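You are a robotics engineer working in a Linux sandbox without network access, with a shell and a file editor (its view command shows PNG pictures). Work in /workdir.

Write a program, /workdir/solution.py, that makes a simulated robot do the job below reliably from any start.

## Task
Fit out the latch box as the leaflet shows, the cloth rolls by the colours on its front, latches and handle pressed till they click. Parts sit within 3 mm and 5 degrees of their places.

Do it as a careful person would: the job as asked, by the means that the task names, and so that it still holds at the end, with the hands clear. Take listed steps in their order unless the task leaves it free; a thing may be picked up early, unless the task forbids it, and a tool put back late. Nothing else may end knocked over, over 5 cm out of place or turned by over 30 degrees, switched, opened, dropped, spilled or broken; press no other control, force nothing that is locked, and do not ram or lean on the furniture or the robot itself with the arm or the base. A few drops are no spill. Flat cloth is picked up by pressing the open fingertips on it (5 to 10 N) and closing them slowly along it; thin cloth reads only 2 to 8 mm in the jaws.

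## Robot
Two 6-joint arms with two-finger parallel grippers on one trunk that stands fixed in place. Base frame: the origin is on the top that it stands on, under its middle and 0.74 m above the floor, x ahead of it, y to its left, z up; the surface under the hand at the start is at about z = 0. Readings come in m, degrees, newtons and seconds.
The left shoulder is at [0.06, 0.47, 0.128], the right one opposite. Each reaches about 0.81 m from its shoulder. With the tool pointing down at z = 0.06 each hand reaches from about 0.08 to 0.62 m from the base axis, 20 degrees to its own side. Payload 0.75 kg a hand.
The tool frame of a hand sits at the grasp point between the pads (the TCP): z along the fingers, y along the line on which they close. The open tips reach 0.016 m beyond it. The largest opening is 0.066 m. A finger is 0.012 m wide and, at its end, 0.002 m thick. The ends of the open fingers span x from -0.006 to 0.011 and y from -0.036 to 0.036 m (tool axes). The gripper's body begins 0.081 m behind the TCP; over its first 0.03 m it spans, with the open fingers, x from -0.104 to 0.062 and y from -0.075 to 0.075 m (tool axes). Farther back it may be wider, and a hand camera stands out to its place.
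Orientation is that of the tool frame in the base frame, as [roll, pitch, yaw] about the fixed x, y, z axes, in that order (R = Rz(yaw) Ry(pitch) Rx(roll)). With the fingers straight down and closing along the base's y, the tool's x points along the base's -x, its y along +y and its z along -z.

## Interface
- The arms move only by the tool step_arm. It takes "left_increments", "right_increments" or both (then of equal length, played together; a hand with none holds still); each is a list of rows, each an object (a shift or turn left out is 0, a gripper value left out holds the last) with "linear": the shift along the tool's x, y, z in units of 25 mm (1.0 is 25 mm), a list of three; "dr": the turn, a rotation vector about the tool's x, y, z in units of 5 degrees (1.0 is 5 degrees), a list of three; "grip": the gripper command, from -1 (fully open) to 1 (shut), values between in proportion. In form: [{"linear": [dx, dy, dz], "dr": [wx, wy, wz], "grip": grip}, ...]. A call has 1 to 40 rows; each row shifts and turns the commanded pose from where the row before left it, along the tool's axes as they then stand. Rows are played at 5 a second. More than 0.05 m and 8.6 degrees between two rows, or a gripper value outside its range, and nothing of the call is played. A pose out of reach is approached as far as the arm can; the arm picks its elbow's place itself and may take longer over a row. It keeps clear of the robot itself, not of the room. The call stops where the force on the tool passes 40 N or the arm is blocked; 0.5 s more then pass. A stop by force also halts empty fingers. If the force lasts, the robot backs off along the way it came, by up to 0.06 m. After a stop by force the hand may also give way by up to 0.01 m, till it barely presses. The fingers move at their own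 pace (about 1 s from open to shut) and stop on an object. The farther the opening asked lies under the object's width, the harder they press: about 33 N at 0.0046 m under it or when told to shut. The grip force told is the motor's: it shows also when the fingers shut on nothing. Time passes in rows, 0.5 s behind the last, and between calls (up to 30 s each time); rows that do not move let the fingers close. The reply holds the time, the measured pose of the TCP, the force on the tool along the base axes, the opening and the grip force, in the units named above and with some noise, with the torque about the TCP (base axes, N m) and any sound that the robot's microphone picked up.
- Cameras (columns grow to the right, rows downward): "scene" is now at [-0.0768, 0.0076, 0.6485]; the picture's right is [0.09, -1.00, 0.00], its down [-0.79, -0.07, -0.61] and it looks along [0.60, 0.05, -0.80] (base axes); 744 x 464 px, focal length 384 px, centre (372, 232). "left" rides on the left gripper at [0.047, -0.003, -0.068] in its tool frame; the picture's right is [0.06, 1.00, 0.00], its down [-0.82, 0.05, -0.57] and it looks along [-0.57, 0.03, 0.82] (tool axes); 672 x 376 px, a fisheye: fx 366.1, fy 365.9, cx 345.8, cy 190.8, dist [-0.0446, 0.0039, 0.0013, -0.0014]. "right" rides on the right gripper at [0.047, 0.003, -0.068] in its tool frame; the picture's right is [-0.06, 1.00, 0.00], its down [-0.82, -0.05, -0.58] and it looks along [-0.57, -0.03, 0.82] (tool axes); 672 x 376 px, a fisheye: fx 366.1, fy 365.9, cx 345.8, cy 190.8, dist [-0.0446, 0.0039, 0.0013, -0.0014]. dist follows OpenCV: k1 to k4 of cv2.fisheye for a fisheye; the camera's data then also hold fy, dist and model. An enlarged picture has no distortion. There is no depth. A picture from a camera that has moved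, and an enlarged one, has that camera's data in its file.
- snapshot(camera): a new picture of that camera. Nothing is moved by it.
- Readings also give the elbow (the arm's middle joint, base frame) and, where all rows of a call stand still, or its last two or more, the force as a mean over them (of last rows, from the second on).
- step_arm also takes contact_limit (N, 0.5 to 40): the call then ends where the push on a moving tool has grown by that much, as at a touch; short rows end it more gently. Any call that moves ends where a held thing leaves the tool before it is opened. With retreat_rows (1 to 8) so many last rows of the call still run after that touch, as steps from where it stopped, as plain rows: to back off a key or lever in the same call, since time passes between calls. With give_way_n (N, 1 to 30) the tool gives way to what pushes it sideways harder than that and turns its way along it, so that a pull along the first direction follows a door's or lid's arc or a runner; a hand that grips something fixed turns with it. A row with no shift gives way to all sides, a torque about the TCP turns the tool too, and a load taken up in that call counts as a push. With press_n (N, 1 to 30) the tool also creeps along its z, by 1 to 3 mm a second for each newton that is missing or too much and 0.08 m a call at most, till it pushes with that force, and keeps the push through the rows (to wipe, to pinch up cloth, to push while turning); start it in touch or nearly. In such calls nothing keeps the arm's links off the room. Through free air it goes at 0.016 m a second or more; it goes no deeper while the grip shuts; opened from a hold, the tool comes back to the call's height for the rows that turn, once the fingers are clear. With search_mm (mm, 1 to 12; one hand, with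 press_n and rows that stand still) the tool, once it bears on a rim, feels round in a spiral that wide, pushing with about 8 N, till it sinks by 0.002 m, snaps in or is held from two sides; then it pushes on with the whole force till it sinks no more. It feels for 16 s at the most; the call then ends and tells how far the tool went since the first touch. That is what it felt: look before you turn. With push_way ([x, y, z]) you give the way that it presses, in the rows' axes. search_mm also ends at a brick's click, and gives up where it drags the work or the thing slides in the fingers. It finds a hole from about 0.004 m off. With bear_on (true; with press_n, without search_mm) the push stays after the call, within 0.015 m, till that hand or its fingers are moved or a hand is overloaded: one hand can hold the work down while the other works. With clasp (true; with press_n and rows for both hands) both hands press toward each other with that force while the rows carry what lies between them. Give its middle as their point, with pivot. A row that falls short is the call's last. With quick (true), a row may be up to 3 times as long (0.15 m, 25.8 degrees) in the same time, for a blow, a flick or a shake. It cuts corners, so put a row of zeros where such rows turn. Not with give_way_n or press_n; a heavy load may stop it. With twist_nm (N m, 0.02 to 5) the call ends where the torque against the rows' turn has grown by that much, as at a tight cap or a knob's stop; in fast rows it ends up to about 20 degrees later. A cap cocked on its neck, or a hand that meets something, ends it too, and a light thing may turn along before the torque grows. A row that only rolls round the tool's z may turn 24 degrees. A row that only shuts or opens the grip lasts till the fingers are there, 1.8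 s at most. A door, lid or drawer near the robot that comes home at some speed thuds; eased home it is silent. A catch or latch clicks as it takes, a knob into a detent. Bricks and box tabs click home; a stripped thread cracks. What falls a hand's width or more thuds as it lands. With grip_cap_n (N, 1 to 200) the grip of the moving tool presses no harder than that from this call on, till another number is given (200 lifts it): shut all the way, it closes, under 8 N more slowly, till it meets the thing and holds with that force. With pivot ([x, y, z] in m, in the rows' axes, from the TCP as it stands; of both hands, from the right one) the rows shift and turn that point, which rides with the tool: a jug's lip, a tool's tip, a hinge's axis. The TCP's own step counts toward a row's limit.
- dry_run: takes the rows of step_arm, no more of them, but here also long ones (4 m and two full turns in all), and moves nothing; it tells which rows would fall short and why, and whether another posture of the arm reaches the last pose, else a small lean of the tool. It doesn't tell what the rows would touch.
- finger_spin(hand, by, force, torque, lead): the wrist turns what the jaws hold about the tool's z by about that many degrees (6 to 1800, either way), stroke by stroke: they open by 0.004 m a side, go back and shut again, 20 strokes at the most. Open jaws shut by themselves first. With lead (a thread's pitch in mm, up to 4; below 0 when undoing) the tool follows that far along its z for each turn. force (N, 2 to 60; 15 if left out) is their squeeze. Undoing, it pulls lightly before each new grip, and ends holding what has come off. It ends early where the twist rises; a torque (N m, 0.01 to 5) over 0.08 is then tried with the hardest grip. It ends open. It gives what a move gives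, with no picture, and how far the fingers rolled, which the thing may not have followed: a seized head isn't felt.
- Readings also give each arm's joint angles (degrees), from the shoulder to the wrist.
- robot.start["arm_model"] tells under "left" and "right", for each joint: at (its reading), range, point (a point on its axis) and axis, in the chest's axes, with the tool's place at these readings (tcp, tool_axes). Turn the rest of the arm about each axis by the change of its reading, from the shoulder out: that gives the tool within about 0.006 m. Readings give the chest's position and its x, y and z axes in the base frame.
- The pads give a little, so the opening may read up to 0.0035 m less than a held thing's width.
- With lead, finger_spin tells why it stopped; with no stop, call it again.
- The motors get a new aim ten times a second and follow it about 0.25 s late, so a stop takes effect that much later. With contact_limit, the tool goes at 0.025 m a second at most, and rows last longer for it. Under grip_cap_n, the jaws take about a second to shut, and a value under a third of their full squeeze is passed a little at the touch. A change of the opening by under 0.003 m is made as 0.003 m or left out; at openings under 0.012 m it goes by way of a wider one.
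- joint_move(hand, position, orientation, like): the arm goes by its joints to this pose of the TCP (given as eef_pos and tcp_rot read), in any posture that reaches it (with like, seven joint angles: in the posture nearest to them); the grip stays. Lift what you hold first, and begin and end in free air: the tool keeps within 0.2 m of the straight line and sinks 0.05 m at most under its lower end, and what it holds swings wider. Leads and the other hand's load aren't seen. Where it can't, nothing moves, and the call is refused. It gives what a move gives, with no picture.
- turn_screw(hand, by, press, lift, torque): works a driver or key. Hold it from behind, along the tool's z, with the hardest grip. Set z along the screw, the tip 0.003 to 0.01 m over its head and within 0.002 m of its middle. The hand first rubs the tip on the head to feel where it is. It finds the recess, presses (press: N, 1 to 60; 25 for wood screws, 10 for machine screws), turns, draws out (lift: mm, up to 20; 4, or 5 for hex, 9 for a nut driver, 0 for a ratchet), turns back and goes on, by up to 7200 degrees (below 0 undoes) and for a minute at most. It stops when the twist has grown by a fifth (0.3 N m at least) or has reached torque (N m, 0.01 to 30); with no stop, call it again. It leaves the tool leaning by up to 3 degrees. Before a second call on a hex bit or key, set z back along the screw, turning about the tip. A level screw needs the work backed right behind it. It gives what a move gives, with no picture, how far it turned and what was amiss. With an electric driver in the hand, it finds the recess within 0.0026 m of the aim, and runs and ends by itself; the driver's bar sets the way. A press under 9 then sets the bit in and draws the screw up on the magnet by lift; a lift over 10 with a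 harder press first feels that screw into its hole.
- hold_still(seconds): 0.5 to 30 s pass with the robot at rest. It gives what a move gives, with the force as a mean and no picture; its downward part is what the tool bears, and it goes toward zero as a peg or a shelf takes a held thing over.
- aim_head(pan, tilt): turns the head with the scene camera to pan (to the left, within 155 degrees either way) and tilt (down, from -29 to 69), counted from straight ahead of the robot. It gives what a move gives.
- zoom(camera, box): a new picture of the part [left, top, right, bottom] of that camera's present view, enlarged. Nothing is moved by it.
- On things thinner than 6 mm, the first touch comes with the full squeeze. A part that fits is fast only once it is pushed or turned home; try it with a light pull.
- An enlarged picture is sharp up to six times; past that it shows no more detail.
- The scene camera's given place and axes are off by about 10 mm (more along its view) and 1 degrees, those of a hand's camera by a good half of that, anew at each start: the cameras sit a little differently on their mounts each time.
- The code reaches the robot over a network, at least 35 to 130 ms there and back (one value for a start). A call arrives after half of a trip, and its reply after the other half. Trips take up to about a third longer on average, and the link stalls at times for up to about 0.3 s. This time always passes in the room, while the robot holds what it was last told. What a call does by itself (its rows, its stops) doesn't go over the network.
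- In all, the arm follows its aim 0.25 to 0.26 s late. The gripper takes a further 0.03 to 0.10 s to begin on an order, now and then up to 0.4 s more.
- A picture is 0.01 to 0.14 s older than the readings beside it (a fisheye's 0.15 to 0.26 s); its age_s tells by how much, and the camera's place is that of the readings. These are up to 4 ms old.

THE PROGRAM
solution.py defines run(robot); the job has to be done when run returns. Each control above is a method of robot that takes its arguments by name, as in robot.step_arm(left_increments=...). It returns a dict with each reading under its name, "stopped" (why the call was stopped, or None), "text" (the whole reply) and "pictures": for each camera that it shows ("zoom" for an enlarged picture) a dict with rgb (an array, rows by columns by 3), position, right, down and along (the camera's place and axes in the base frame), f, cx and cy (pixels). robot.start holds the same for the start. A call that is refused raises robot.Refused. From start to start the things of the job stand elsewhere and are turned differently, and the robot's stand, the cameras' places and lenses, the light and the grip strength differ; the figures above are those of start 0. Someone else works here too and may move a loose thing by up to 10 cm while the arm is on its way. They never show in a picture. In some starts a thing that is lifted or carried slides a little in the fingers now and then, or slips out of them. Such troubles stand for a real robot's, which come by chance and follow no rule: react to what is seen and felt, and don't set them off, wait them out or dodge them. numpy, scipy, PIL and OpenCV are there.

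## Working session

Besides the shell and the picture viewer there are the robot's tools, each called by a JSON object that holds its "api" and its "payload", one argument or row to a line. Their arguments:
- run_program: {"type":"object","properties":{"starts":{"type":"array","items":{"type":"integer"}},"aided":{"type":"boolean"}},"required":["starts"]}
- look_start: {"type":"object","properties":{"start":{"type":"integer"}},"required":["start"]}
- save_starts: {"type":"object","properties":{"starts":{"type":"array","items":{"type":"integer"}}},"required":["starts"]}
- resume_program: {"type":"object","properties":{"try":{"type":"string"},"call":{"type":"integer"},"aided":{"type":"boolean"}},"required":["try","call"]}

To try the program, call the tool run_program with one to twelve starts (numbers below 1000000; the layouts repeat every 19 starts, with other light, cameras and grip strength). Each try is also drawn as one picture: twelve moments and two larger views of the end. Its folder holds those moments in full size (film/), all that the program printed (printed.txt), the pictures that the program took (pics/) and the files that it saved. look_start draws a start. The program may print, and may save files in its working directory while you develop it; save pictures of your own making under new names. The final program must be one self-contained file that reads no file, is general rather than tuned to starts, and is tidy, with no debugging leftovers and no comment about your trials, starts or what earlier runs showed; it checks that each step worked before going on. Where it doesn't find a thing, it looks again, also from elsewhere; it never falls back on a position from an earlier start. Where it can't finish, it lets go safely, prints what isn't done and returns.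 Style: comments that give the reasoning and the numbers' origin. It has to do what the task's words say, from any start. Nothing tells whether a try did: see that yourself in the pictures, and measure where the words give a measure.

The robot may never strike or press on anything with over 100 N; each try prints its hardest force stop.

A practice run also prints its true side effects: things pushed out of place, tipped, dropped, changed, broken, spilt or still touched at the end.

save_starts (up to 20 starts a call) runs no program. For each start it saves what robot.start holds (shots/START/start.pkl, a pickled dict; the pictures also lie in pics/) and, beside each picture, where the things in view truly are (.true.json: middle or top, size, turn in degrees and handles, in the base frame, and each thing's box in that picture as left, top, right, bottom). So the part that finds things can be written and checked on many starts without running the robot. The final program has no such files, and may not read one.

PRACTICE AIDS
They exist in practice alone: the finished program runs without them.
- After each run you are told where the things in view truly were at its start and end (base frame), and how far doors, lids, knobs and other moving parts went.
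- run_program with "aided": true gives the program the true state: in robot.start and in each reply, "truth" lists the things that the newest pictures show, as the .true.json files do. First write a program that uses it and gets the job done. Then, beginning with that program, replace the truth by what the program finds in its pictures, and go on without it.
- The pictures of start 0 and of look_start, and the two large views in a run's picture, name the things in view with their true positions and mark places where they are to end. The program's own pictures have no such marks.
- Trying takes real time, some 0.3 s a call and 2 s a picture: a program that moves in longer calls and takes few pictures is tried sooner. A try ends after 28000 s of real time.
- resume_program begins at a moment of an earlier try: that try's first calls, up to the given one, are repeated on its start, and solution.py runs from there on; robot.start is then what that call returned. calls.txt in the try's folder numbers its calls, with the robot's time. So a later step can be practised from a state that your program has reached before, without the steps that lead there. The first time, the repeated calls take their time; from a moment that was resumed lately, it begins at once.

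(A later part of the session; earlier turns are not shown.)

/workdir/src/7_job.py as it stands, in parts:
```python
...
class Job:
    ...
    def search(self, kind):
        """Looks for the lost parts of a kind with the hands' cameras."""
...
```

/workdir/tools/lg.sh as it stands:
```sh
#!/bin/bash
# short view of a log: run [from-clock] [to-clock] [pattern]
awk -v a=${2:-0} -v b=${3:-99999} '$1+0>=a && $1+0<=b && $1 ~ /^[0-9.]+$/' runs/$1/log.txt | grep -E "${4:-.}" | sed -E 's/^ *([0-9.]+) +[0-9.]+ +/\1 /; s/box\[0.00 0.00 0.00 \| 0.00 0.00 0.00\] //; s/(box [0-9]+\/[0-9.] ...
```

View /workdir/runs/026_start275343/film.png

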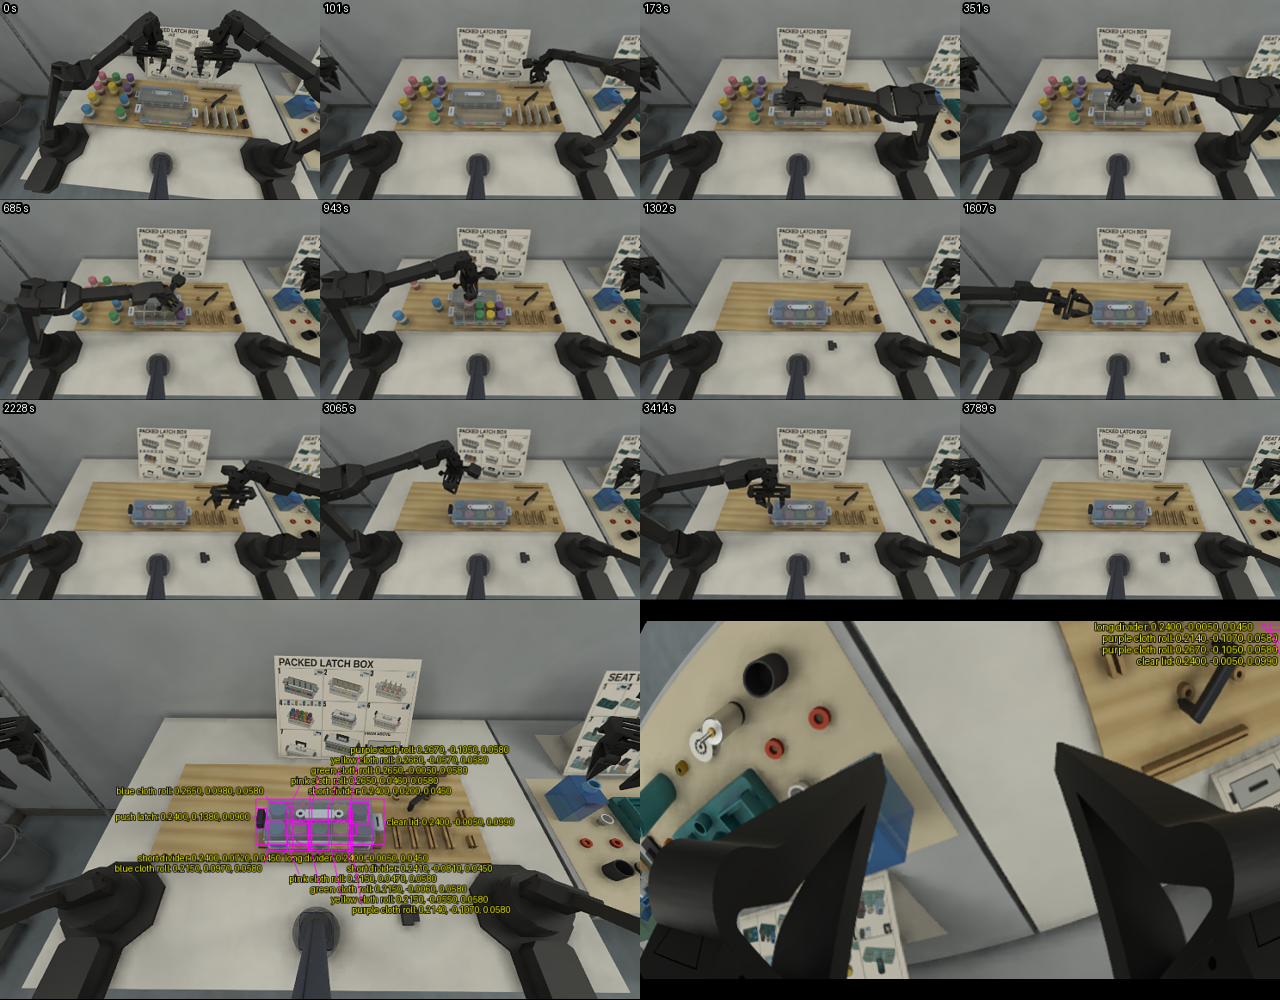

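```bash
cd /workdir; grep -h "=====" runs/026_*/log.txt runs/023_*/log.txt | python -c "
import sys,re,collections
C=collections.defaultdict(list)
for l in sys.stdin:
    m=re.search(r\"===== (\w+).*\('(\w+)', 'cost ([\d.]+)'.*'tilt (\d+) (\d+)', 'bend (\d+) (\d+)\",l)
    if m and min(int(m[6]),int(m[7]))<52: C[m[1],m[2]].append('%s/%s/t%s'%(min(int(m[6]),int(m[7])),m[3],m[5]))
for k,v in C.items(): print(k,sorted(v))
"; for s in 509609 1481; do echo "--- $s"; W=200 tools/lg.sh 026_start$s 1230 1345 "=====|PRINT|sight|heard|stopped|travel|glide|nudge" | cut -c1-200 | head -34; done
```

```text
('latch', 'right') ['33/20.3/t12', '35/18.3/t12', '38/14.3/t12', '38/14.7/t12', '39/13.9/t12', '39/15.3/t12']
--- 509609
1238.2 move/grasp/travel r n=26 to (59.9 -408.7 90.8 | 180.0 12.1 -90.0) off [2.32 0.23 0.81 | 0.03 -0.17 0.08] F [-2.  1. -1.] 
1238.2 sight latch (59.9 -400.1 11.4 | 0.0 0.0 -0.1) 0.97 
1241.4 grasp/settle/glide r n=3 to (59.9 -405.1 73.6 | -180.0 12.0 -90.0) off [1.76 0.36 1.41 | -0.12 -0.36 0.12] F [-4.  2.  0.] 
1243.2 settle/nudge/trace r n=3 to (59.9 -405.1 73.6 | -180.0 12.0 -90.1) off [-0.02 0.04 0.66 | -0.02 -0.04 0.21] F [ 2.  0. -0.] 
1245.1 move/grasp/glide r n=3 to (59.9 -400.5 52.1 | -180.0 12.0 -90.0) off [-0.61 -0.10 0.04 | -0.14 0.00 0.27] F [-4.  0.  0.] 
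1245.1 sight latch (59.9 -400.1 11.4 | 0.0 0.0 -0.0) 0.82 
1249.6 advance/move/glide r n=4 to (59.8 -400.8 80.3 | 179.9 11.8 -90.0) off [-1.12 0.15 -0.63 | 0.09 0.67 -0.13] F [ 3.  1. -1.] load (58.1 -399.8 38.8 | 0.1 0.6 -0.2)
1263.4 persist/put/travel r n=36 to (0 142.2 141.7 | 179.9 11.9 -89.9) off [1.57 -0.06 -5.12 | -0.56 0.32 0.10] F [ 7. 16.  1.] load (1.2 142.5 95.6 | -0.5 0.2 0.2)
1263.4 sight latch (1.3 142.8 95.4 | 0.0 0.3 0.2) 0.79 
1268.0 settle/nudge/trace r n=3 to (0.3 142.5 132.9 | 179.4 10.9 -89.7) off [-1.54 -1.03 0.37 | -0.10 0.10 -0.07] F [3. 9. 2.] load (-1.6 141.6 92.1 | -0.4 0.5 0.2)
1269.8 settle/nudge/trace r n=3 to (0.4 142.5 132.9 | 179.3 11.0 -89.9) off [-1.89 -0.32 -1.06 | 0.06 0.23 0.07] F [ 9. 23.  8.] load (-2.1 142.4 90.6 | -0.2 0.7 0.2)
1271.7 settle/nudge/trace r n=3 to (0.5 142.3 132.9 | 179.2 11.2 -90.1) off [-0.44 1.58 -0.54 | 0.40 0.02 0.10] F [-0.  4. -0.] load (-0.5 144.6 91.2 | 0.4 0.6 0.1)
1273.2 settle/nudge/trace r n=2 to (0.5 142.1 132.9 | 179.1 11.5 -90.1) off [-0.89 -0.95 -1.64 | -0.12 0.36 0.00] F [ 7. 17.  5.] load (-1.2 141.7 90.1 | 0.1 1.0 0.0)
1275.0 settle/nudge/trace r n=3 to (0.7 142.0 132.9 | 178.9 11.7 -90.2) off [-0.01 1.09 0.79 | 0.39 -0.06 -0.04] F [ 9. 24.  7.] load (0.0 144.1 92.5 | 0.8 0.9 -0.1)
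1276.5 put/settle/glide r n=1 to (0.0 142.3 132.9 | 179.8 11.2 -89.8) off [-0.26 0.58 -0.06 | 0.14 -0.15 -0.19] F [ 9. 24.  8.] load (-0.2 143.4 91.6 | 0.1 -0.2 -0.1)
1276.5 sight latch (0.3 144.0 93.7 | 0.7 -0.1 -0.2) 0.78 
1280.9 settle/nudge/trace r n=4 to (0.0 142.2 130.9 | 179.8 10.9 -90.1) off [0.16 -1.07 4.37 | 0.20 -0.15 -0.10] F [ -7. -22.  -9.] load (0.2 141.7 94.1 | 0.4 -0.1 -0.3)
1283.0 settle/nudge/trace r n=4 to (0 142.3 130.8 | 179.9 10.9 -90.1) off [0.57 1.65 3.31 | 0.48 -0.01 0.06] F [ 1.  4. -0.] load (0.5 144.7 93.0 | 0.6 0 -0.2)
1284.7 settle/nudge/trace r n=3 to (0.1 142.3 130.9 | 179.7 10.8 -90.1) off [0.16 0.30 3.67 | 0.22 -0.15 -0.00] F [ -9. -23.  -8.] load (0.2 143.1 93.4 | 0.4 0 -0.2)
1286.5 settle/nudge/trace r n=3 to (0.1 142.4 130.8 | 179.7 10.7 -90.1) off [-0.43 -0.24 -3.13 | -0.10 0.21 0.07] F [-3. -8. -7.] load (-0.6 142.4 86.5 | -0.1 0.3 -0.1)
1288.3 settle/nudge/trace r n=3 to (0.1 142.3 130.8 | 179.6 10.9 -90.1) off [0.07 0.78 1.16 | 0.17 0.07 -0.06] F [ 4. 12.  3.] load (0 143.6 90.8 | 0.4 0.3 -0.2)
1289.9 settle/nudge/trace r n=2 to (0.2 142.3 130.9 | 179.5 10.9 -90.2) off [-0.43 -0.65 0.13 | -0.09 0.06 0.05] F [ -8. -20.  -9.] load (-0.5 142.0 89.8 | 0.1 0.4 -0.2)
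1292.6 put/nudge/trace r n=7 to (0.5 142.8 119.9 | 179.1 10.0 -90.2) off [-0.18 -0.09 8.01 | 0.85 -0.30 0.03] F [-2. -6.  2.] load (0 143.1 86.7 | 0.1 0.4 -0.2)
1292.6 sight latch (-0.5 142.7 85.7 | -0.2 0.5 -0.2) 0.81 
1302.2 persist/put/glide r n=3 to (0.0 142.5 114.5 | 179.9 10.8 -89.7) off [-0.22 -0.09 -0.87 | -0.01 0.03 -0.03] F [ 5. 13.  1.] load (-0.3 142.6 72.5 | 0 0.0 0.1)
1303.8 put/nudge/trace r n=2 to (0.1 142.6 111.6 | 179.8 10.6 -89.8) off [-0.14 0.28 1.73 | 0.24 0.04 0.05] F [ 4. 15.  7.] load (-0.2 143.1 72.2 | 0.1 0.1 0.1)
1303.8 sight latch (0.1 148.2 71.1 | 6.1 0.1 0.1) 0.74 
1308.8 move/persist/glide r n=7 to (-0.1 142.6 141.0 | 179.8 10.9 -89.7) off [-0.13 -0.51 0.67 | -0.20 0.02 -0.00] F [3. 9. 2.] load (-0.1 147.5 99.1 | 5.9 0.1 0.1)
1308.8 PRINT Trying again: the latch does not sit right.
1308.8 PRINT Trying again: no clear way was found for the hand.
1308.8 PRINT Setback: no clear way was found for the hand.
1318.8 persist/put/travel r n=23 to (0.0 -145.0 143.0 | 179.9 4.8 -89.7) off [-0.22 0.61 -0.20 | 0.14 0.07 0.21] F [4. 4. 2.] load (-0.1 -143.2 99.8 | 0.2 0.0 0.3)
1318.8 sight latch (0.2 -148.0 102.5 | -5.5 0 0.3) 0.81 
1322.9 put/settle/glide r n=2 to (0.4 -143.9 132.8 | 179.9 10.5 -89.7) off [0.14 -1.38 -0.02 | 0.12 -0.28 -0.21] F [ 2.  4. -2.] load (0.7 -145.0 91.6 | 0.1 -0.3 -0.1)
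--- 1481
1230.7 settle/nudge/trace r n=2 to (0.1 0.1 162.7 | -179.3 11.8 -90.0) off [-1.40 -1.10 -0.27 | -0.23 0.15 0.12] F [-4. -7. -7.] load (-1.5 -1.2 105.2 | -0.6 0.5 0.1)
1233.3 put/nudge/trace r n=7 to (0.7 1.3 151.7 | -180.0 10.5 -90.1) off [-0.63 -0.15 0.18 | -0.24 -0.04 0.11] F [-4. -7. -7.] load (-0.6 -0.3 94.6 | -2.0 1.0 0.1)
1235.5 persist/put/glide r n=5 to (-0.3 -0.3 134.2 | -178.9 12.2 -89.8) off [-0.45 0.41 1.10 | -0.01 -0.02 -0.08] F [ 5. 11.  4.] load (-0.4 0.6 78.1 | 0 0 -0.0)
1235.5 sight lid (-0.4 0.7 78.4 | 0.1 0.3 0.0) 1.17 ERR [-0.2 -0.4  0.3]
1238.9 settle/nudge/trace r n=2 to (0.1 -0.3 134.4 | -179.1 12.0 -90.0) off [-0.04 0.26 0.05 | 0.15 0.20 0.12] F [2. 7. 0.] load (-0.2 0.6 77.0 | 0.1 0.6 0.1)
1240.7 put/nudge/trace r n=3 to (0.5 -0.1 131.4 | -179.5 11.9 -90.1) off [-0.51 -0.02 0.22 | 0.12 0.01 -0.02] F [ 0.  0. -2.] load (-0.5 0.3 74.2 | -0.2 0.8 -0.0)
1240.7 sight lid (-0.4 0.1 74.3 | 0 0.8 0.0) 1.20 ERR [-0.   0.1  0.2]
1245.7 release/let_go/glide r n=6 to (-0.3 -9.1 170.5 | -179.6 11.9 -90.1) off [-0.65 0.89 1.84 | 0.37 -0.20 -0.19] F [2. 3. 0.] 
1245.7 sight lid (-0.4 0 74.0 | 0 0 -0.0) 1.05 ERR [-0.4 -0.  -0.1]
1245.7 ===== latch (-20.3 -399.9 11.4 | 0.0 0.0 -0.2) -> (-0.2 143.2 70.5 | 0.0 0.0 0.0) 20.5s ('right', 'cost 18.3', 'via', '(-0.2 143.2 70.5 | 0.0 0.0 0.0)', 'tilt 12 12', 'bend 139 35')
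1245.7 ===== latch (59.8 -399.9 11.4 | 0.0 0.0 -0.3) -> (-0.2 143.2 70.5 | 0.0 0.0 0.0) 27.6s ('right', 'cost 18.0', 'via', '(-145.0 -178.0 8.0 | -90.0 0.0 0.0)', 'tilt 55 35', 'bend 118 98')
1286.5 move/grasp/travel r n=28 to (-19.7 -391.3 90.8 | 179.9 11.9 90.0) off [-0.81 0.46 1.71 | -0.05 -0.13 0.00] F [ 4. -1. -1.] 
1286.5 sight latch (-20.1 -400.1 11.4 | 0.0 0.0 180.0) 1.00 
1289.4 grasp/settle/glide r n=3 to (-20.1 -395.1 73.6 | -180.0 12.0 90.0) off [-0.76 -0.45 0.81 | -0.01 0.06 -0.21] F [ 0. -1. -2.] 
1291.2 move/grasp/glide r n=3 to (-20.1 -399.7 52.0 | -180.0 12.0 90.0) off [-1.28 0.57 0.77 | -0.07 0.17 -0.15] F [-0. -2.  2.] 
1291.2 sight latch (-20.1 -400.1 11.4 | 0 0 -180.0) 0.99 
1293.7 settle/nudge/trace r n=2 to (-20.0 -399.7 52.0 | -179.3 12.2 89.7) off [-2.49 -0.06 -1.28 | -0.01 0.41 -0.14] F [-4. -5. -4.] 
1295.0 grasp/settle/glide r n=1 to (-20.1 -399.7 52.1 | 180.0 12.0 90.0) off [-0.18 0.09 0.40 | -0.01 -0.02 0.06] F [-1. -2. -1.] 
1298.5 advance/move/glide r n=4 to (-20.3 -399.6 80.4 | 180.0 12.0 90.1) off [0.13 -0.67 -0.33 | -0.00 0.02 -0.12] F [ 2.  1. -1.] load (-20.2 -400.8 39.0 | 0.0 0 179.9)
1316.7 persist/put/travel r n=47 to (-0.3 142.7 141.6 | 180.0 12.0 -89.9) off [3.10 1.31 -4.04 | 0.24 -0.22 -0.07] F [ 9. 26.  6.] load (3.0 144.7 96.5 | 0.2 -0.2 -0.0)
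1316.7 sight latch (2.3 146.2 90.3 | 1.7 -0.3 -0.1) 0.85 
1320.0 put/settle/glide r n=1 to (-0.1 142.9 140.9 | 179.8 10.5 -89.8) off [1.58 1.83 1.31 | 0.51 -0.48 0.02] F [ 4. 12.  4.] load (1.8 145.4 92.9 | 0.5 -0.5 0.0)
1321.2 << step_arm stopped in row 3 (right hand): the force on the tool passed its limit at 40 N (the readings are from after the stop); the commanded pose is now the measured one ['stops so far: 1, t
1321.2 settle/nudge/trace r n=3 to (-0.3 142.9 140.9 | -179.9 10.5 -89.7) off [1.18 1.78 -0.96 | 0.36 -0.07 -0.12] F [-1. -2. -0.] load (1.0 145.2 90.7 | 0.4 -0.4 0.0)
1322.8 move/persist/glide r n=2 to (0.9 144.6 147.8 | -179.8 10.9 -89.7) off [4.29 0.29 4.33 | 1.04 -0.35 0.00] F [ 4. 15.  1.] load (5.6 146.4 102.9 | 1.5 -0.8 0.0)
1322.8 PRINT Trying again: stopped in row 3 (right hand): the force on the tool passed its limit at 40 N (the readings are from after the stop); the commanded pose is now the measured one.
1322.8 PRINT Trying again: no clear way was found for the hand.
1322.8 PRINT Setback: no clear way was found for the hand.
1329.1 << step_arm stopped in row 2 (right hand): the force on the tool passed its limit at 40 N (the readings are from after the stop); the commanded pose is now the measured one ['stops so far: 2, t
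1329.1 persist/put/travel r n=26 to (0.1 -143.1 149.9 | 179.8 10.4 -89.8) off [8.69 284.34 19.73 | 2.93 -1.09 -0.16] F [-10. -32. -12.] load (9.5 144.0 120.5 | 2.9 -1.1 -0.2)
1329.1 PRINT Trying again: stopped in row 2 (right hand): the force on the tool passed its limit at 40 N (the readings are from after the stop); the commanded pose is now the measured one.
1330.8 << step_arm stopped in row 3 (right hand): the force on the tool passed its limit at 40 N (the readings are from after the stop); the commanded pose is now the measured one ['stops so far: 3, t
1330.8 persist/put/travel r n=22 to (0.1 -143.1 149.9 | 179.8 10.4 -89.8) off [11.41 277.57 27.96 | 4.10 -1.51 -0.23] F [-12. -32. -12.] load (12.6 138.3 128.8 | 4.1 -1.5 -0.2)
1330.8 PRINT Trying again: stopped in row 3 (right hand): the force on the tool passed its limit at 40 N (the readings are from after the stop); the commanded pose is now the measured one.
```

```bash
cd /workdir; W=220 tools/lg.sh 026_start275343 185 235 "PRINT|sight|slid|fit " | cut -c1-220 | sed -E 's/cam\[[^]]*\]//' ; echo; W=220 tools/lg.sh 023_start81 520 570 "PRINT|sight|slid|fit " | sed -E 's/cam\[[^]]*\]//'; echo; W=220 tools/lg.sh 026_start509609 1303 1304 "PRINT|sight|slid|fit "| sed -E 's/cam\[[^]]*\]//'; cat tools/acc.py
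```

```text
195.5 fit 029 look W0 0.83/0.83 1.5s  box 2330/0.84 board 1014/0.87 short 1/0.00 roll 10/0.50 short 155/0.77[-0.20 -0.30 0.59 | -0.08 -0.37 0.08]
195.5 slid? 168/0.80 [4.14 -0.33 0.15 | -0.30 -2.51 0.08]
195.5 sight short divider (-0.1 26.2 19.1 | 0.1 -0.5 0.0) 0.77 ERR [-0.4  0.2  0.1]
201.3 fit 030 look W0 0.81/0.80 1.6s  box 2363/0.83 board 1054/0.86 long 231/0.57 short 2/0.00 roll 16/0.56 roll 5/0.40 short 169/0.66[0.61 -0.07 0.07 | -0.03 -0.24 -0.04]
201.3 slid? 156/0.80 [6.10 -0.33 1.94 | -0.38 -4.46 0.13]
201.3 sight short divider (6.1 25.6 16.9 | -1.0 -5.0 -0.0) 0.80 ERR [3.4 0.2 1.7]
208.6 PRINT Trying again: the short divider does not sit right.
212.9 fit 031 look W0 0.76/0.76 1.2s  box 1412/0.87 board 539/0.81 roll 9/0.56 short 247/0.55[-0.49 0.20 0.05 | -0.06 0.65 0.07]
212.9 slid? 255/0.77 [-3.11 -5.32 -1.64 | -3.84 2.31 -0.06]
212.9 sight short divider (-5.6 21.2 110.7 | 0.8 4.4 60.3) 0.77 ERR [-0.   0.   0.6]
219.0 fit 032 look W0 0.86/0.86 1.2s  box 2147/0.85 board 763/0.85 short 203/0.78[-0.01 0.06 -0.38 | -0.04 0.46 -0.11]
219.0 slid? 193/0.58 [0.82 2.42 -3.77 | 0.68 1.04 2.68]
219.0 sight short divider (0.8 25.2 95.2 | 0.0 0.2 -0.2) 0.78 ERR [-0.   0.2  0.2]
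222.2 fit 033 look W0 0.85/0.85 1.3s  box 2157/0.85 board 763/0.86 short 207/0.77[-0.00 -0.10 0.06 | 0.00 0.01 -0.04]
222.2 slid? 188/0.55 [0.50 1.99 -2.30 | 0.40 0.65 2.28]
222.2 sight short divider (0.9 24.2 87.8 | -0.2 -0.1 -0.2) 0.77 ERR [-0.1  0.3 -0.2]

523.5 fit 073 look W0 0.75/0.75 1.5s  box 1987/0.79 board 1408/0.81 short 118/0.28 short 215/0.62[-0.07 -0.05 0.22 | 0.04 -0.07 0.12]
523.5 slid? 204/0.50 [3.17 -1.50 -0.61 | -1.37 3.15 -0.09]
523.5 sight short divider (-0.5 -75.5 19.5 | -0.2 -0.1 -0.1) 0.62 ERR [-1.6 -0.5  5.5]
538.1 fit 074 look W0 0.70/0.70/0.70 2.7s  box 2001/0.77 board 1417/0.82 long 252/0.31 short 126/0.23 short 177/0.31 short 177/0.51 short 194/0.71[0.57 -0.26 0.08 | -0.08 -0.40 -0.
538.1 slid? 200/0.58 [2.02 -1.38 0.46 | -1.28 4.59 -0.07]
538.1 sight short divider (-0.1 -75.2 19.7 | -0.5 -0.3 -0.0) 0.71 ERR [-1.3  0.   5.7]
546.2 PRINT Trying again: the short divider does not sit right.
550.4 fit 075 look W0 0.61/0.61/0.61 2.0s  box 1257/0.81 board 724/0.79 long 337/0.22 short 137/0.12 short 160/0.38 lid 621/0.59 short 315/0.43[-0.16 0.69 -0.04 | 0.69 0.18 0.29]
550.4 slid? 310/0.75 [0.26 0.62 -5.82 | -0.19 0.67 0.08]
550.4 slid? 311/0.74 [0.03 0.02 -0.06 | 0.02 -0.00 -0.00]
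550.4 sight short divider (-1.6 -75.0 99.6 | 1.0 0.4 60.3) 0.75 ERR [ 0.  -0.1  0.6]
557.1 fit 076 look W0 0.72/0.71 1.2s  box 1992/0.81 board 1433/0.80 long 496/0.52 short 229/0.50 short 210/0.47 short 203/0.48 short 257/0.74[-0.75 -0.18 -1.26 | 0.00 0.35 -0.16]
557.1 slid? 260/0.65 [-0.32 0.08 3.63 | -0.18 -0.57 -0.03]
557.1 slid? 263/0.71 [-0.27 0.09 3.44 | -0.17 -0.55 -0.03]
557.1 sight short divider (-0.8 -76.0 91.8 | -0.1 0.6 -0.1) 0.74 ERR [-0.5  0.1 -0.2]
560.4 fit 077 look W0 0.72/0.72 1.1s  box 1941/0.82 board 1427/0.79 long 489/0.55 short 228/0.44 short 214/0.48 short 214/0.49 roll 4/0.50 short 257/0.77[0.19 0.06 -0.08 | 0.08 -0.01
560.4 slid? 253/0.76 [0.06 -0.01 -0.11 | 0.00 -0.03 0.01]
560.4 sight short divider (0.5 -76.6 84.7 | -0.2 0.1 0.0) 0.77 ERR [-0.4 -0.6 -0.3]

1303.8 fit 148 look W0 0.66/0.68/0.56 1.9s  box 525/0.65 board 145/0.68 latch 98/0.60[0.04 -0.29 0.35 | -0.08 -0.01 0.01] lid 785/0.67[0.01 -0.07 0.00 | 0.00 0.00 -0.06]
1303.8 slid? 95/0.74 [0.27 5.37 -1.47 | 6.07 0.01 -0.07]
1303.8 sight latch (0.1 148.2 71.1 | 6.1 0.1 0.1) 0.74 
import re,sys,glob
for f in sorted(sum((glob.glob(f'/workdir/runs/{a}*/log.txt') for a in sys.argv[1:]),[])):
    L=open(f).read().splitlines(); fit=None; tr=[]
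    for l in L:
        if ' fit ' in l and ' look ' in l: fit=l; tr=[]
        elif 'slid?' in l: tr.append(l.split('slid?')[1])
        elif '  sight ' in l and fit:
            k=l.split('sight')[1].split('(')[0].split(); k=k[-1] if k[-1]=='roll' else k[0]
            m=re.findall(k+r' (\d+)/([\d.]+)\[',fit)
            if not m: m=[('0','0')]
            n,mt=int(m[0][0]),float(m[0][1]); acc=[]
            for t in tr:
                n2,m2=t.split()[0].split('/')
                if float(m2)>mt+0.08 and int(n2)>0.7*n: acc.append(t); 
            if acc: print(f.split('/')[-2],l.split()[0],'fit',fit.split()[3],k,n,mt,'->',*acc,'|',l.split(')')[-1])
```

```bash
cd /workdir; W=200 tools/lg.sh 026_start832888 1480 1770 "=====|PRINT|sight|heard|      latch|press" | cut -c1-200 | head -50; W=200 tools/lg.sh 026_start602711 1600 1650 "=====|PRINT|sight|heard|press" | cut -c1-200;  W=200 tools/lg.sh 026_start615974 700 730 "=====|PRINT|sight|CHANG" | cut -c1-200
```

```text
1483.4 sight latch (-0.7 -142.5 71.7 | 0.1 0.1 -0.2) 0.98 
1483.4 ===== latch (-0.7 -142.5 71.7 | 0.1 0.1 -0.2) -> (-0.3 143.7 70.5 | 0.0 0.0 -0.0) 1.8s ('left', 'cost 4.6', 'via', '(-0.3 143.7 70.5 | 0.0 0.0 180.0)', 'tilt 12 12', 'bend 54 117')
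1504.3 sight latch (-0.4 -142.6 71.1 | 0 0 179.9) 0.76 
1509.7 sight latch (-0.4 -142.8 71.7 | 0 0 179.9) 0.63 
1521.7 sight latch (-2.3 142.4 101.9 | 0.9 0.1 179.7) 0.78 
1526.0 sight latch (0 143.1 91.8 | -0.3 0.1 -180.0) 0.74 
1536.3 sight latch (-0.7 143.8 72.5 | 0 -0.1 179.6) 0.87 
1540.2 advance/move/press l n=2 to (-0.6 142.8 112.9 | -179.9 11.4 89.5) off [0.01 0.10 -0.29 | 0.11 0.00 -0.20] F [ 2. -3. 15.] load (-0.6 144.0 72.2 | -0.1 -0.1 179.4)
1541.8 << step_arm None ['heard: snap']
1541.8 advance/move/press l n=2 to (-0.6 142.8 112.9 | -179.9 11.4 89.5) off [0.31 0.08 -0.97 | 0.10 -0.19 -0.27] F [ 6. -8. 15.] load (-0.2 144.0 71.5 | -0.1 0.1 179.3)
1543.4 advance/move/press l n=2 to (-0.3 142.9 112.0 | 179.9 11.3 89.2) off [-0.00 0.01 0.09 | 0.01 0.10 -0.02] F [-4.  4. -5.] load (-0.3 144.0 71.6 | -0.1 0.0 179.3)
1547.0 sight latch (-0.3 143.8 70.8 | 0 -0.1 179.4) 0.89 
1547.0 ===== latch (-5.3 -341.1 38.3 | 122.0 5.5 -9.9) -> (-0.6 -142.3 70.5 | 0.0 0.0 -0.0) 10.1s ('right', 'cost 14.3', 'via', '(154.0 -125.8 18.0 | 90.0 0.0 -30.0)', 'tilt 32 0', 'bend 141 57')
1572.8 sight latch (-7.0 -344.0 44.8 | 129.0 6.3 -10.2) 0.64 
1572.8 PRINT Setback: the latch is not seen where it was.
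1582.3 latch 7 (-6.8 -343.9 44.6 | 129.3 6.8 -9.9) 168 0.51 0.64
1603.0 latch 7 (-15.4 -368.3 10.0 | 0.0 0.0 168.0) 69 0.62 0.75
1603.0 ===== latch (-15.4 -368.3 10.0 | 0.0 0.0 168.0) -> (-0.7 -142.3 70.5 | 0.0 0.0 -0.1) 1.8s ('right', 'cost 0.6', 'via', '(-0.7 -142.3 70.5 | 0.0 0.0 -0.1)', 'tilt 12 12', 'bend 132 83')
1618.1 sight latch (-15.5 -368.9 10.0 | 0 0.0 -12.1) 0.43 
1618.1 PRINT Setback: the latch is not seen where it was.
1625.3 latch 7 (-18.8 -388.1 12.5 | 59.2 -5.7 169.6) 150 0.30 0.75
1625.3 ===== latch (-18.8 -388.1 12.5 | 59.2 -5.7 169.6) -> (-0.7 -142.3 70.5 | 0.0 0.0 -0.1) 1.8s ('right', 'cost 2.2', 'via', '(-0.7 -142.3 70.5 | 0.0 0.0 -0.1)', 'tilt 25 35', 'bend 108 103')
1647.9 sight latch (-18.5 -388.1 12.5 | -59.3 5.9 -10.4) 0.91 
1652.5 sight latch (-18.6 -388.2 12.4 | -59.5 5.9 -10.6) 0.86 
1661.9 sight latch (0.9 -143.0 101.4 | -0.1 -0.4 0.3) 0.77 
1669.8 sight latch (-0.1 -143.3 92.2 | -1.3 -0.3 0.3) 0.86 
1683.2 sight latch (-0.5 -142.3 72.1 | -0.2 0.2 -0.4) 0.89 
1688.2 advance/move/press r n=2 to (-0.2 -148.1 111.7 | 179.2 36.7 -91.4) off [-0.10 -0.44 -0.27 | -0.22 -0.22 0.20] F [1. 6. 9.] load (-0.4 -142.9 71.8 | -0.4 0.0 -0.2)
1689.8 advance/move/press r n=2 to (-0.2 -148.1 111.7 | 179.2 36.7 -91.4) off [-0.27 -0.47 -0.57 | -0.32 -0.14 0.15] F [-1.  4. 14.] load (-0.7 -143.0 71.5 | -0.5 0.1 -0.2)
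1691.4 << step_arm None ['heard: snap']
1691.4 advance/move/press r n=2 to (-0.2 -148.1 111.7 | 179.2 36.7 -91.4) off [-0.70 -0.71 -1.43 | -0.53 -0.29 0.32] F [ 3.  7. 20.] load (-1.0 -143.4 70.6 | -0.7 -0.1 -0.0)
1693.0 advance/move/press r n=2 to (-0.9 -148.8 110.2 | 179.6 36.2 -90.9) off [-0.02 0.00 0.43 | -0.10 -0.10 -0.18] F [-0. -2. -4.] load (-1.0 -143.4 71.0 | -0.8 -0.2 -0.2)
1696.3 sight latch (-0.7 -143.3 71.0 | -0.5 -0.1 -0.2) 0.99 
1696.3 ===== handle (116.8 -330.9 10.0 | 0.0 0.0 92.5) -> (-1.1 0 113.0 | 0.0 0.0 -0.0) 1.2s ('right', 'cost 3.0', 'via', '(-1.1 0 113.0 | 0.0 0.0 -0.0)', 'tilt 35 35', 'bend 120 63')
1707.7 sight handle (116.8 -331.1 10.0 | 0 0.0 -87.5) 0.93 
1712.5 sight handle (116.9 -331.1 10.0 | 0 0.0 -87.6) 0.81 
1726.2 sight handle (1.9 -0.4 138.4 | -0.1 -0.2 -0.2) 0.85 
1730.1 sight handle (-1.6 0.3 129.6 | 0.0 0.1 -0.2) 0.85 
1745.3 sight handle (-1.2 -0.6 114.5 | -0.4 0.4 -0.5) 0.89 
1749.3 advance/move/press r n=2 to (-0.8 -4.0 165.9 | -179.6 34.9 -90.0) off [-0.41 -0.86 -0.38 | -0.51 -0.23 0.07] F [-1. -1.  8.] load (-1.4 -1.9 114.0 | -0.9 0.1 -0.4)
1750.9 advance/move/press r n=2 to (-0.8 -4.0 165.9 | -179.6 34.9 -90.0) off [-0.61 -1.26 -0.47 | -0.51 -0.31 0.12] F [ 3. 11. 18.] load (-1.5 -2.3 113.9 | -0.9 0.1 -0.4)
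1752.5 advance/move/press r n=2 to (-0.8 -4.0 165.9 | -179.6 34.9 -90.0) off [-0.66 -1.42 -0.73 | -0.93 -0.38 0.31] F [ 4. 13. 23.] load (-1.5 -2.8 113.7 | -1.3 0 -0.2)
1753.9 << step_arm stopped in row 4 (right hand): the force on the tool passed its limit at 40 N (the readings are from after the stop); the commanded pose is now the measured one ['heard: snap', 'sto
1753.9 advance/move/press r n=2 to (-0.8 -4.0 165.9 | -179.6 34.9 -90.0) off [-0.79 -1.48 -1.24 | -0.62 -0.46 0.30] F [-2. -5. -3.] load (-1.6 -2.6 113.2 | -1.0 -0.1 -0.2)
1753.9 PRINT While pressing: stopped in row 4 (right hand): the force on the tool passed its limit at 40 N (the readings are from after the stop); the commanded pose is now the measured one.
1755.6 advance/move/press r n=2 to (-1.6 -5.5 164.7 | -179.1 34.3 -89.4) off [-0.07 0.01 0.42 | -0.00 -0.16 0.08] F [ 3.  9. -7.] load (-1.5 -2.6 113.6 | -1.0 -0.2 -0.1)
1758.8 sight handle (-1.6 -2.5 113.3 | -0.6 0.4 -0.4) 0.87 
1769.4 PRINT The box is fitted out.
1606.1 sight handle (1.5 -1.2 139.4 | -0.6 -0.4 -1.0) 0.83 
1611.5 sight handle (-0.1 0.2 128.2 | -0.6 0.6 -0.5) 0.89 
1617.9 sight handle (-0.7 0 115.4 | -1.8 1.4 -0.5) 0.88 
1621.6 advance/move/press r n=2 to (0.8 -2.9 167.1 | 178.6 32.6 -91.0) off [-0.50 -1.35 -1.46 | -0.61 -0.43 0.03] F [-2. -3.  9.] load (-0.8 -1.9 113.9 | -2.4 1.0 -0.5)
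1623.2 advance/move/press r n=2 to (0.8 -2.9 167.1 | 178.6 32.6 -91.0) off [-0.52 -1.55 -1.53 | -0.69 -0.35 0.20] F [ 2. 10. 19.] load (-0.9 -2.2 113.9 | -2.5 1.0 -0.3)
1624.8 advance/move/press r n=2 to (0.8 -2.9 167.1 | 178.6 32.6 -91.0) off [-0.56 -2.35 -1.48 | -0.98 -0.27 0.38] F [ 5. 17. 27.] load (-1.0 -3.3 113.9 | -2.7 1.1 -0.2)
1626.2 << step_arm stopped in row 5 (right hand): the force on the tool passed its limit at 40 N (the readings are from after the stop); the commanded pose is now the measured one ['heard: snap', 'sto
1626.2 advance/move/press r n=2 to (0.8 -2.9 167.1 | 178.6 32.6 -91.0) off [-0.95 -2.66 -2.21 | -1.08 -0.45 0.46] F [ 0. -0. -0.] load (-1.2 -3.7 113.2 | -2.8 1.0 -0.1)
1626.2 PRINT While pressing: stopped in row 5 (right hand): the force on the tool passed its limit at 40 N (the readings are from after the stop); the commanded pose is now the measured one.
1627.8 advance/move/press r n=2 to (-0.1 -5.6 164.9 | 179.2 31.5 -90.3) off [-0.17 -0.09 0.07 | 0.20 -0.08 -0.07] F [10. 27.  3.] load (-1.3 -3.6 113.2 | -2.6 0.9 -0.2)
1630.9 sight handle (-1.3 -1.8 113.3 | -0.9 1.0 -0.7) 0.91 
1642.2 PRINT The box is fitted out.
700.4 sight cloth roll (-25.8 -50.8 85.9 | 0.4 -0.2 -44.7) 0.87 ERR [-0.1  0.1 -0.6]
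710.7 sight cloth roll (-26.3 -49.6 19.4 | 0 0.3 -44.6) 0.76 ERR [-0.1  0.3 -0.1]
717.5 sight cloth roll (-27.5 -49.0 14.9 | 0.5 1.1 -44.3) 0.74 ERR [-0.1  0.2 -0.6]
722.7 sight cloth roll (-28.0 -48.8 14.0 | 0 0.0 -44.3) 0.72 ERR [-0.   0.2 -0.5]
722.7 PRINT Setback: the cloth roll has not been seen clearly.
```

```bash
cd /workdir && ls && ls src && wc -l src/*.py && cat tools/ed.py && cat dev/stub.py
```

```text
dev
pics
runs
shots
solution.py
src
start0
tools
1_geometry.py
2_kit.py
3_vision.py
4_arm.py
5_eyes.py
6_plan.py
7_job.py
   252 src/1_geometry.py
   241 src/2_kit.py
   295 src/3_vision.py
   404 src/4_arm.py
   372 src/5_eyes.py
   167 src/6_plan.py
   364 src/7_job.py
  2095 total
A='/workdir/src/4_arm.py'; V='/workdir/src/3_vision.py'; Y='/workdir/src/5_eyes.py'; J='/workdir/src/7_job.py'; P='/workdir/src/6_plan.py'; K='/workdir/src/2_kit.py'; G='/workdir/src/1_geometry.py'; W='/workdir/dev/wrap.py'
def sub(f,a,b):
    s=open(f).read(); assert s.count(a)==1,(f,a,s.count(a)); open(f,'w').write(s.replace(a,b))
import sys; sys.path.insert(0,'/workdir/dev')
from wrap import *
def run(robot): full(robot)
```

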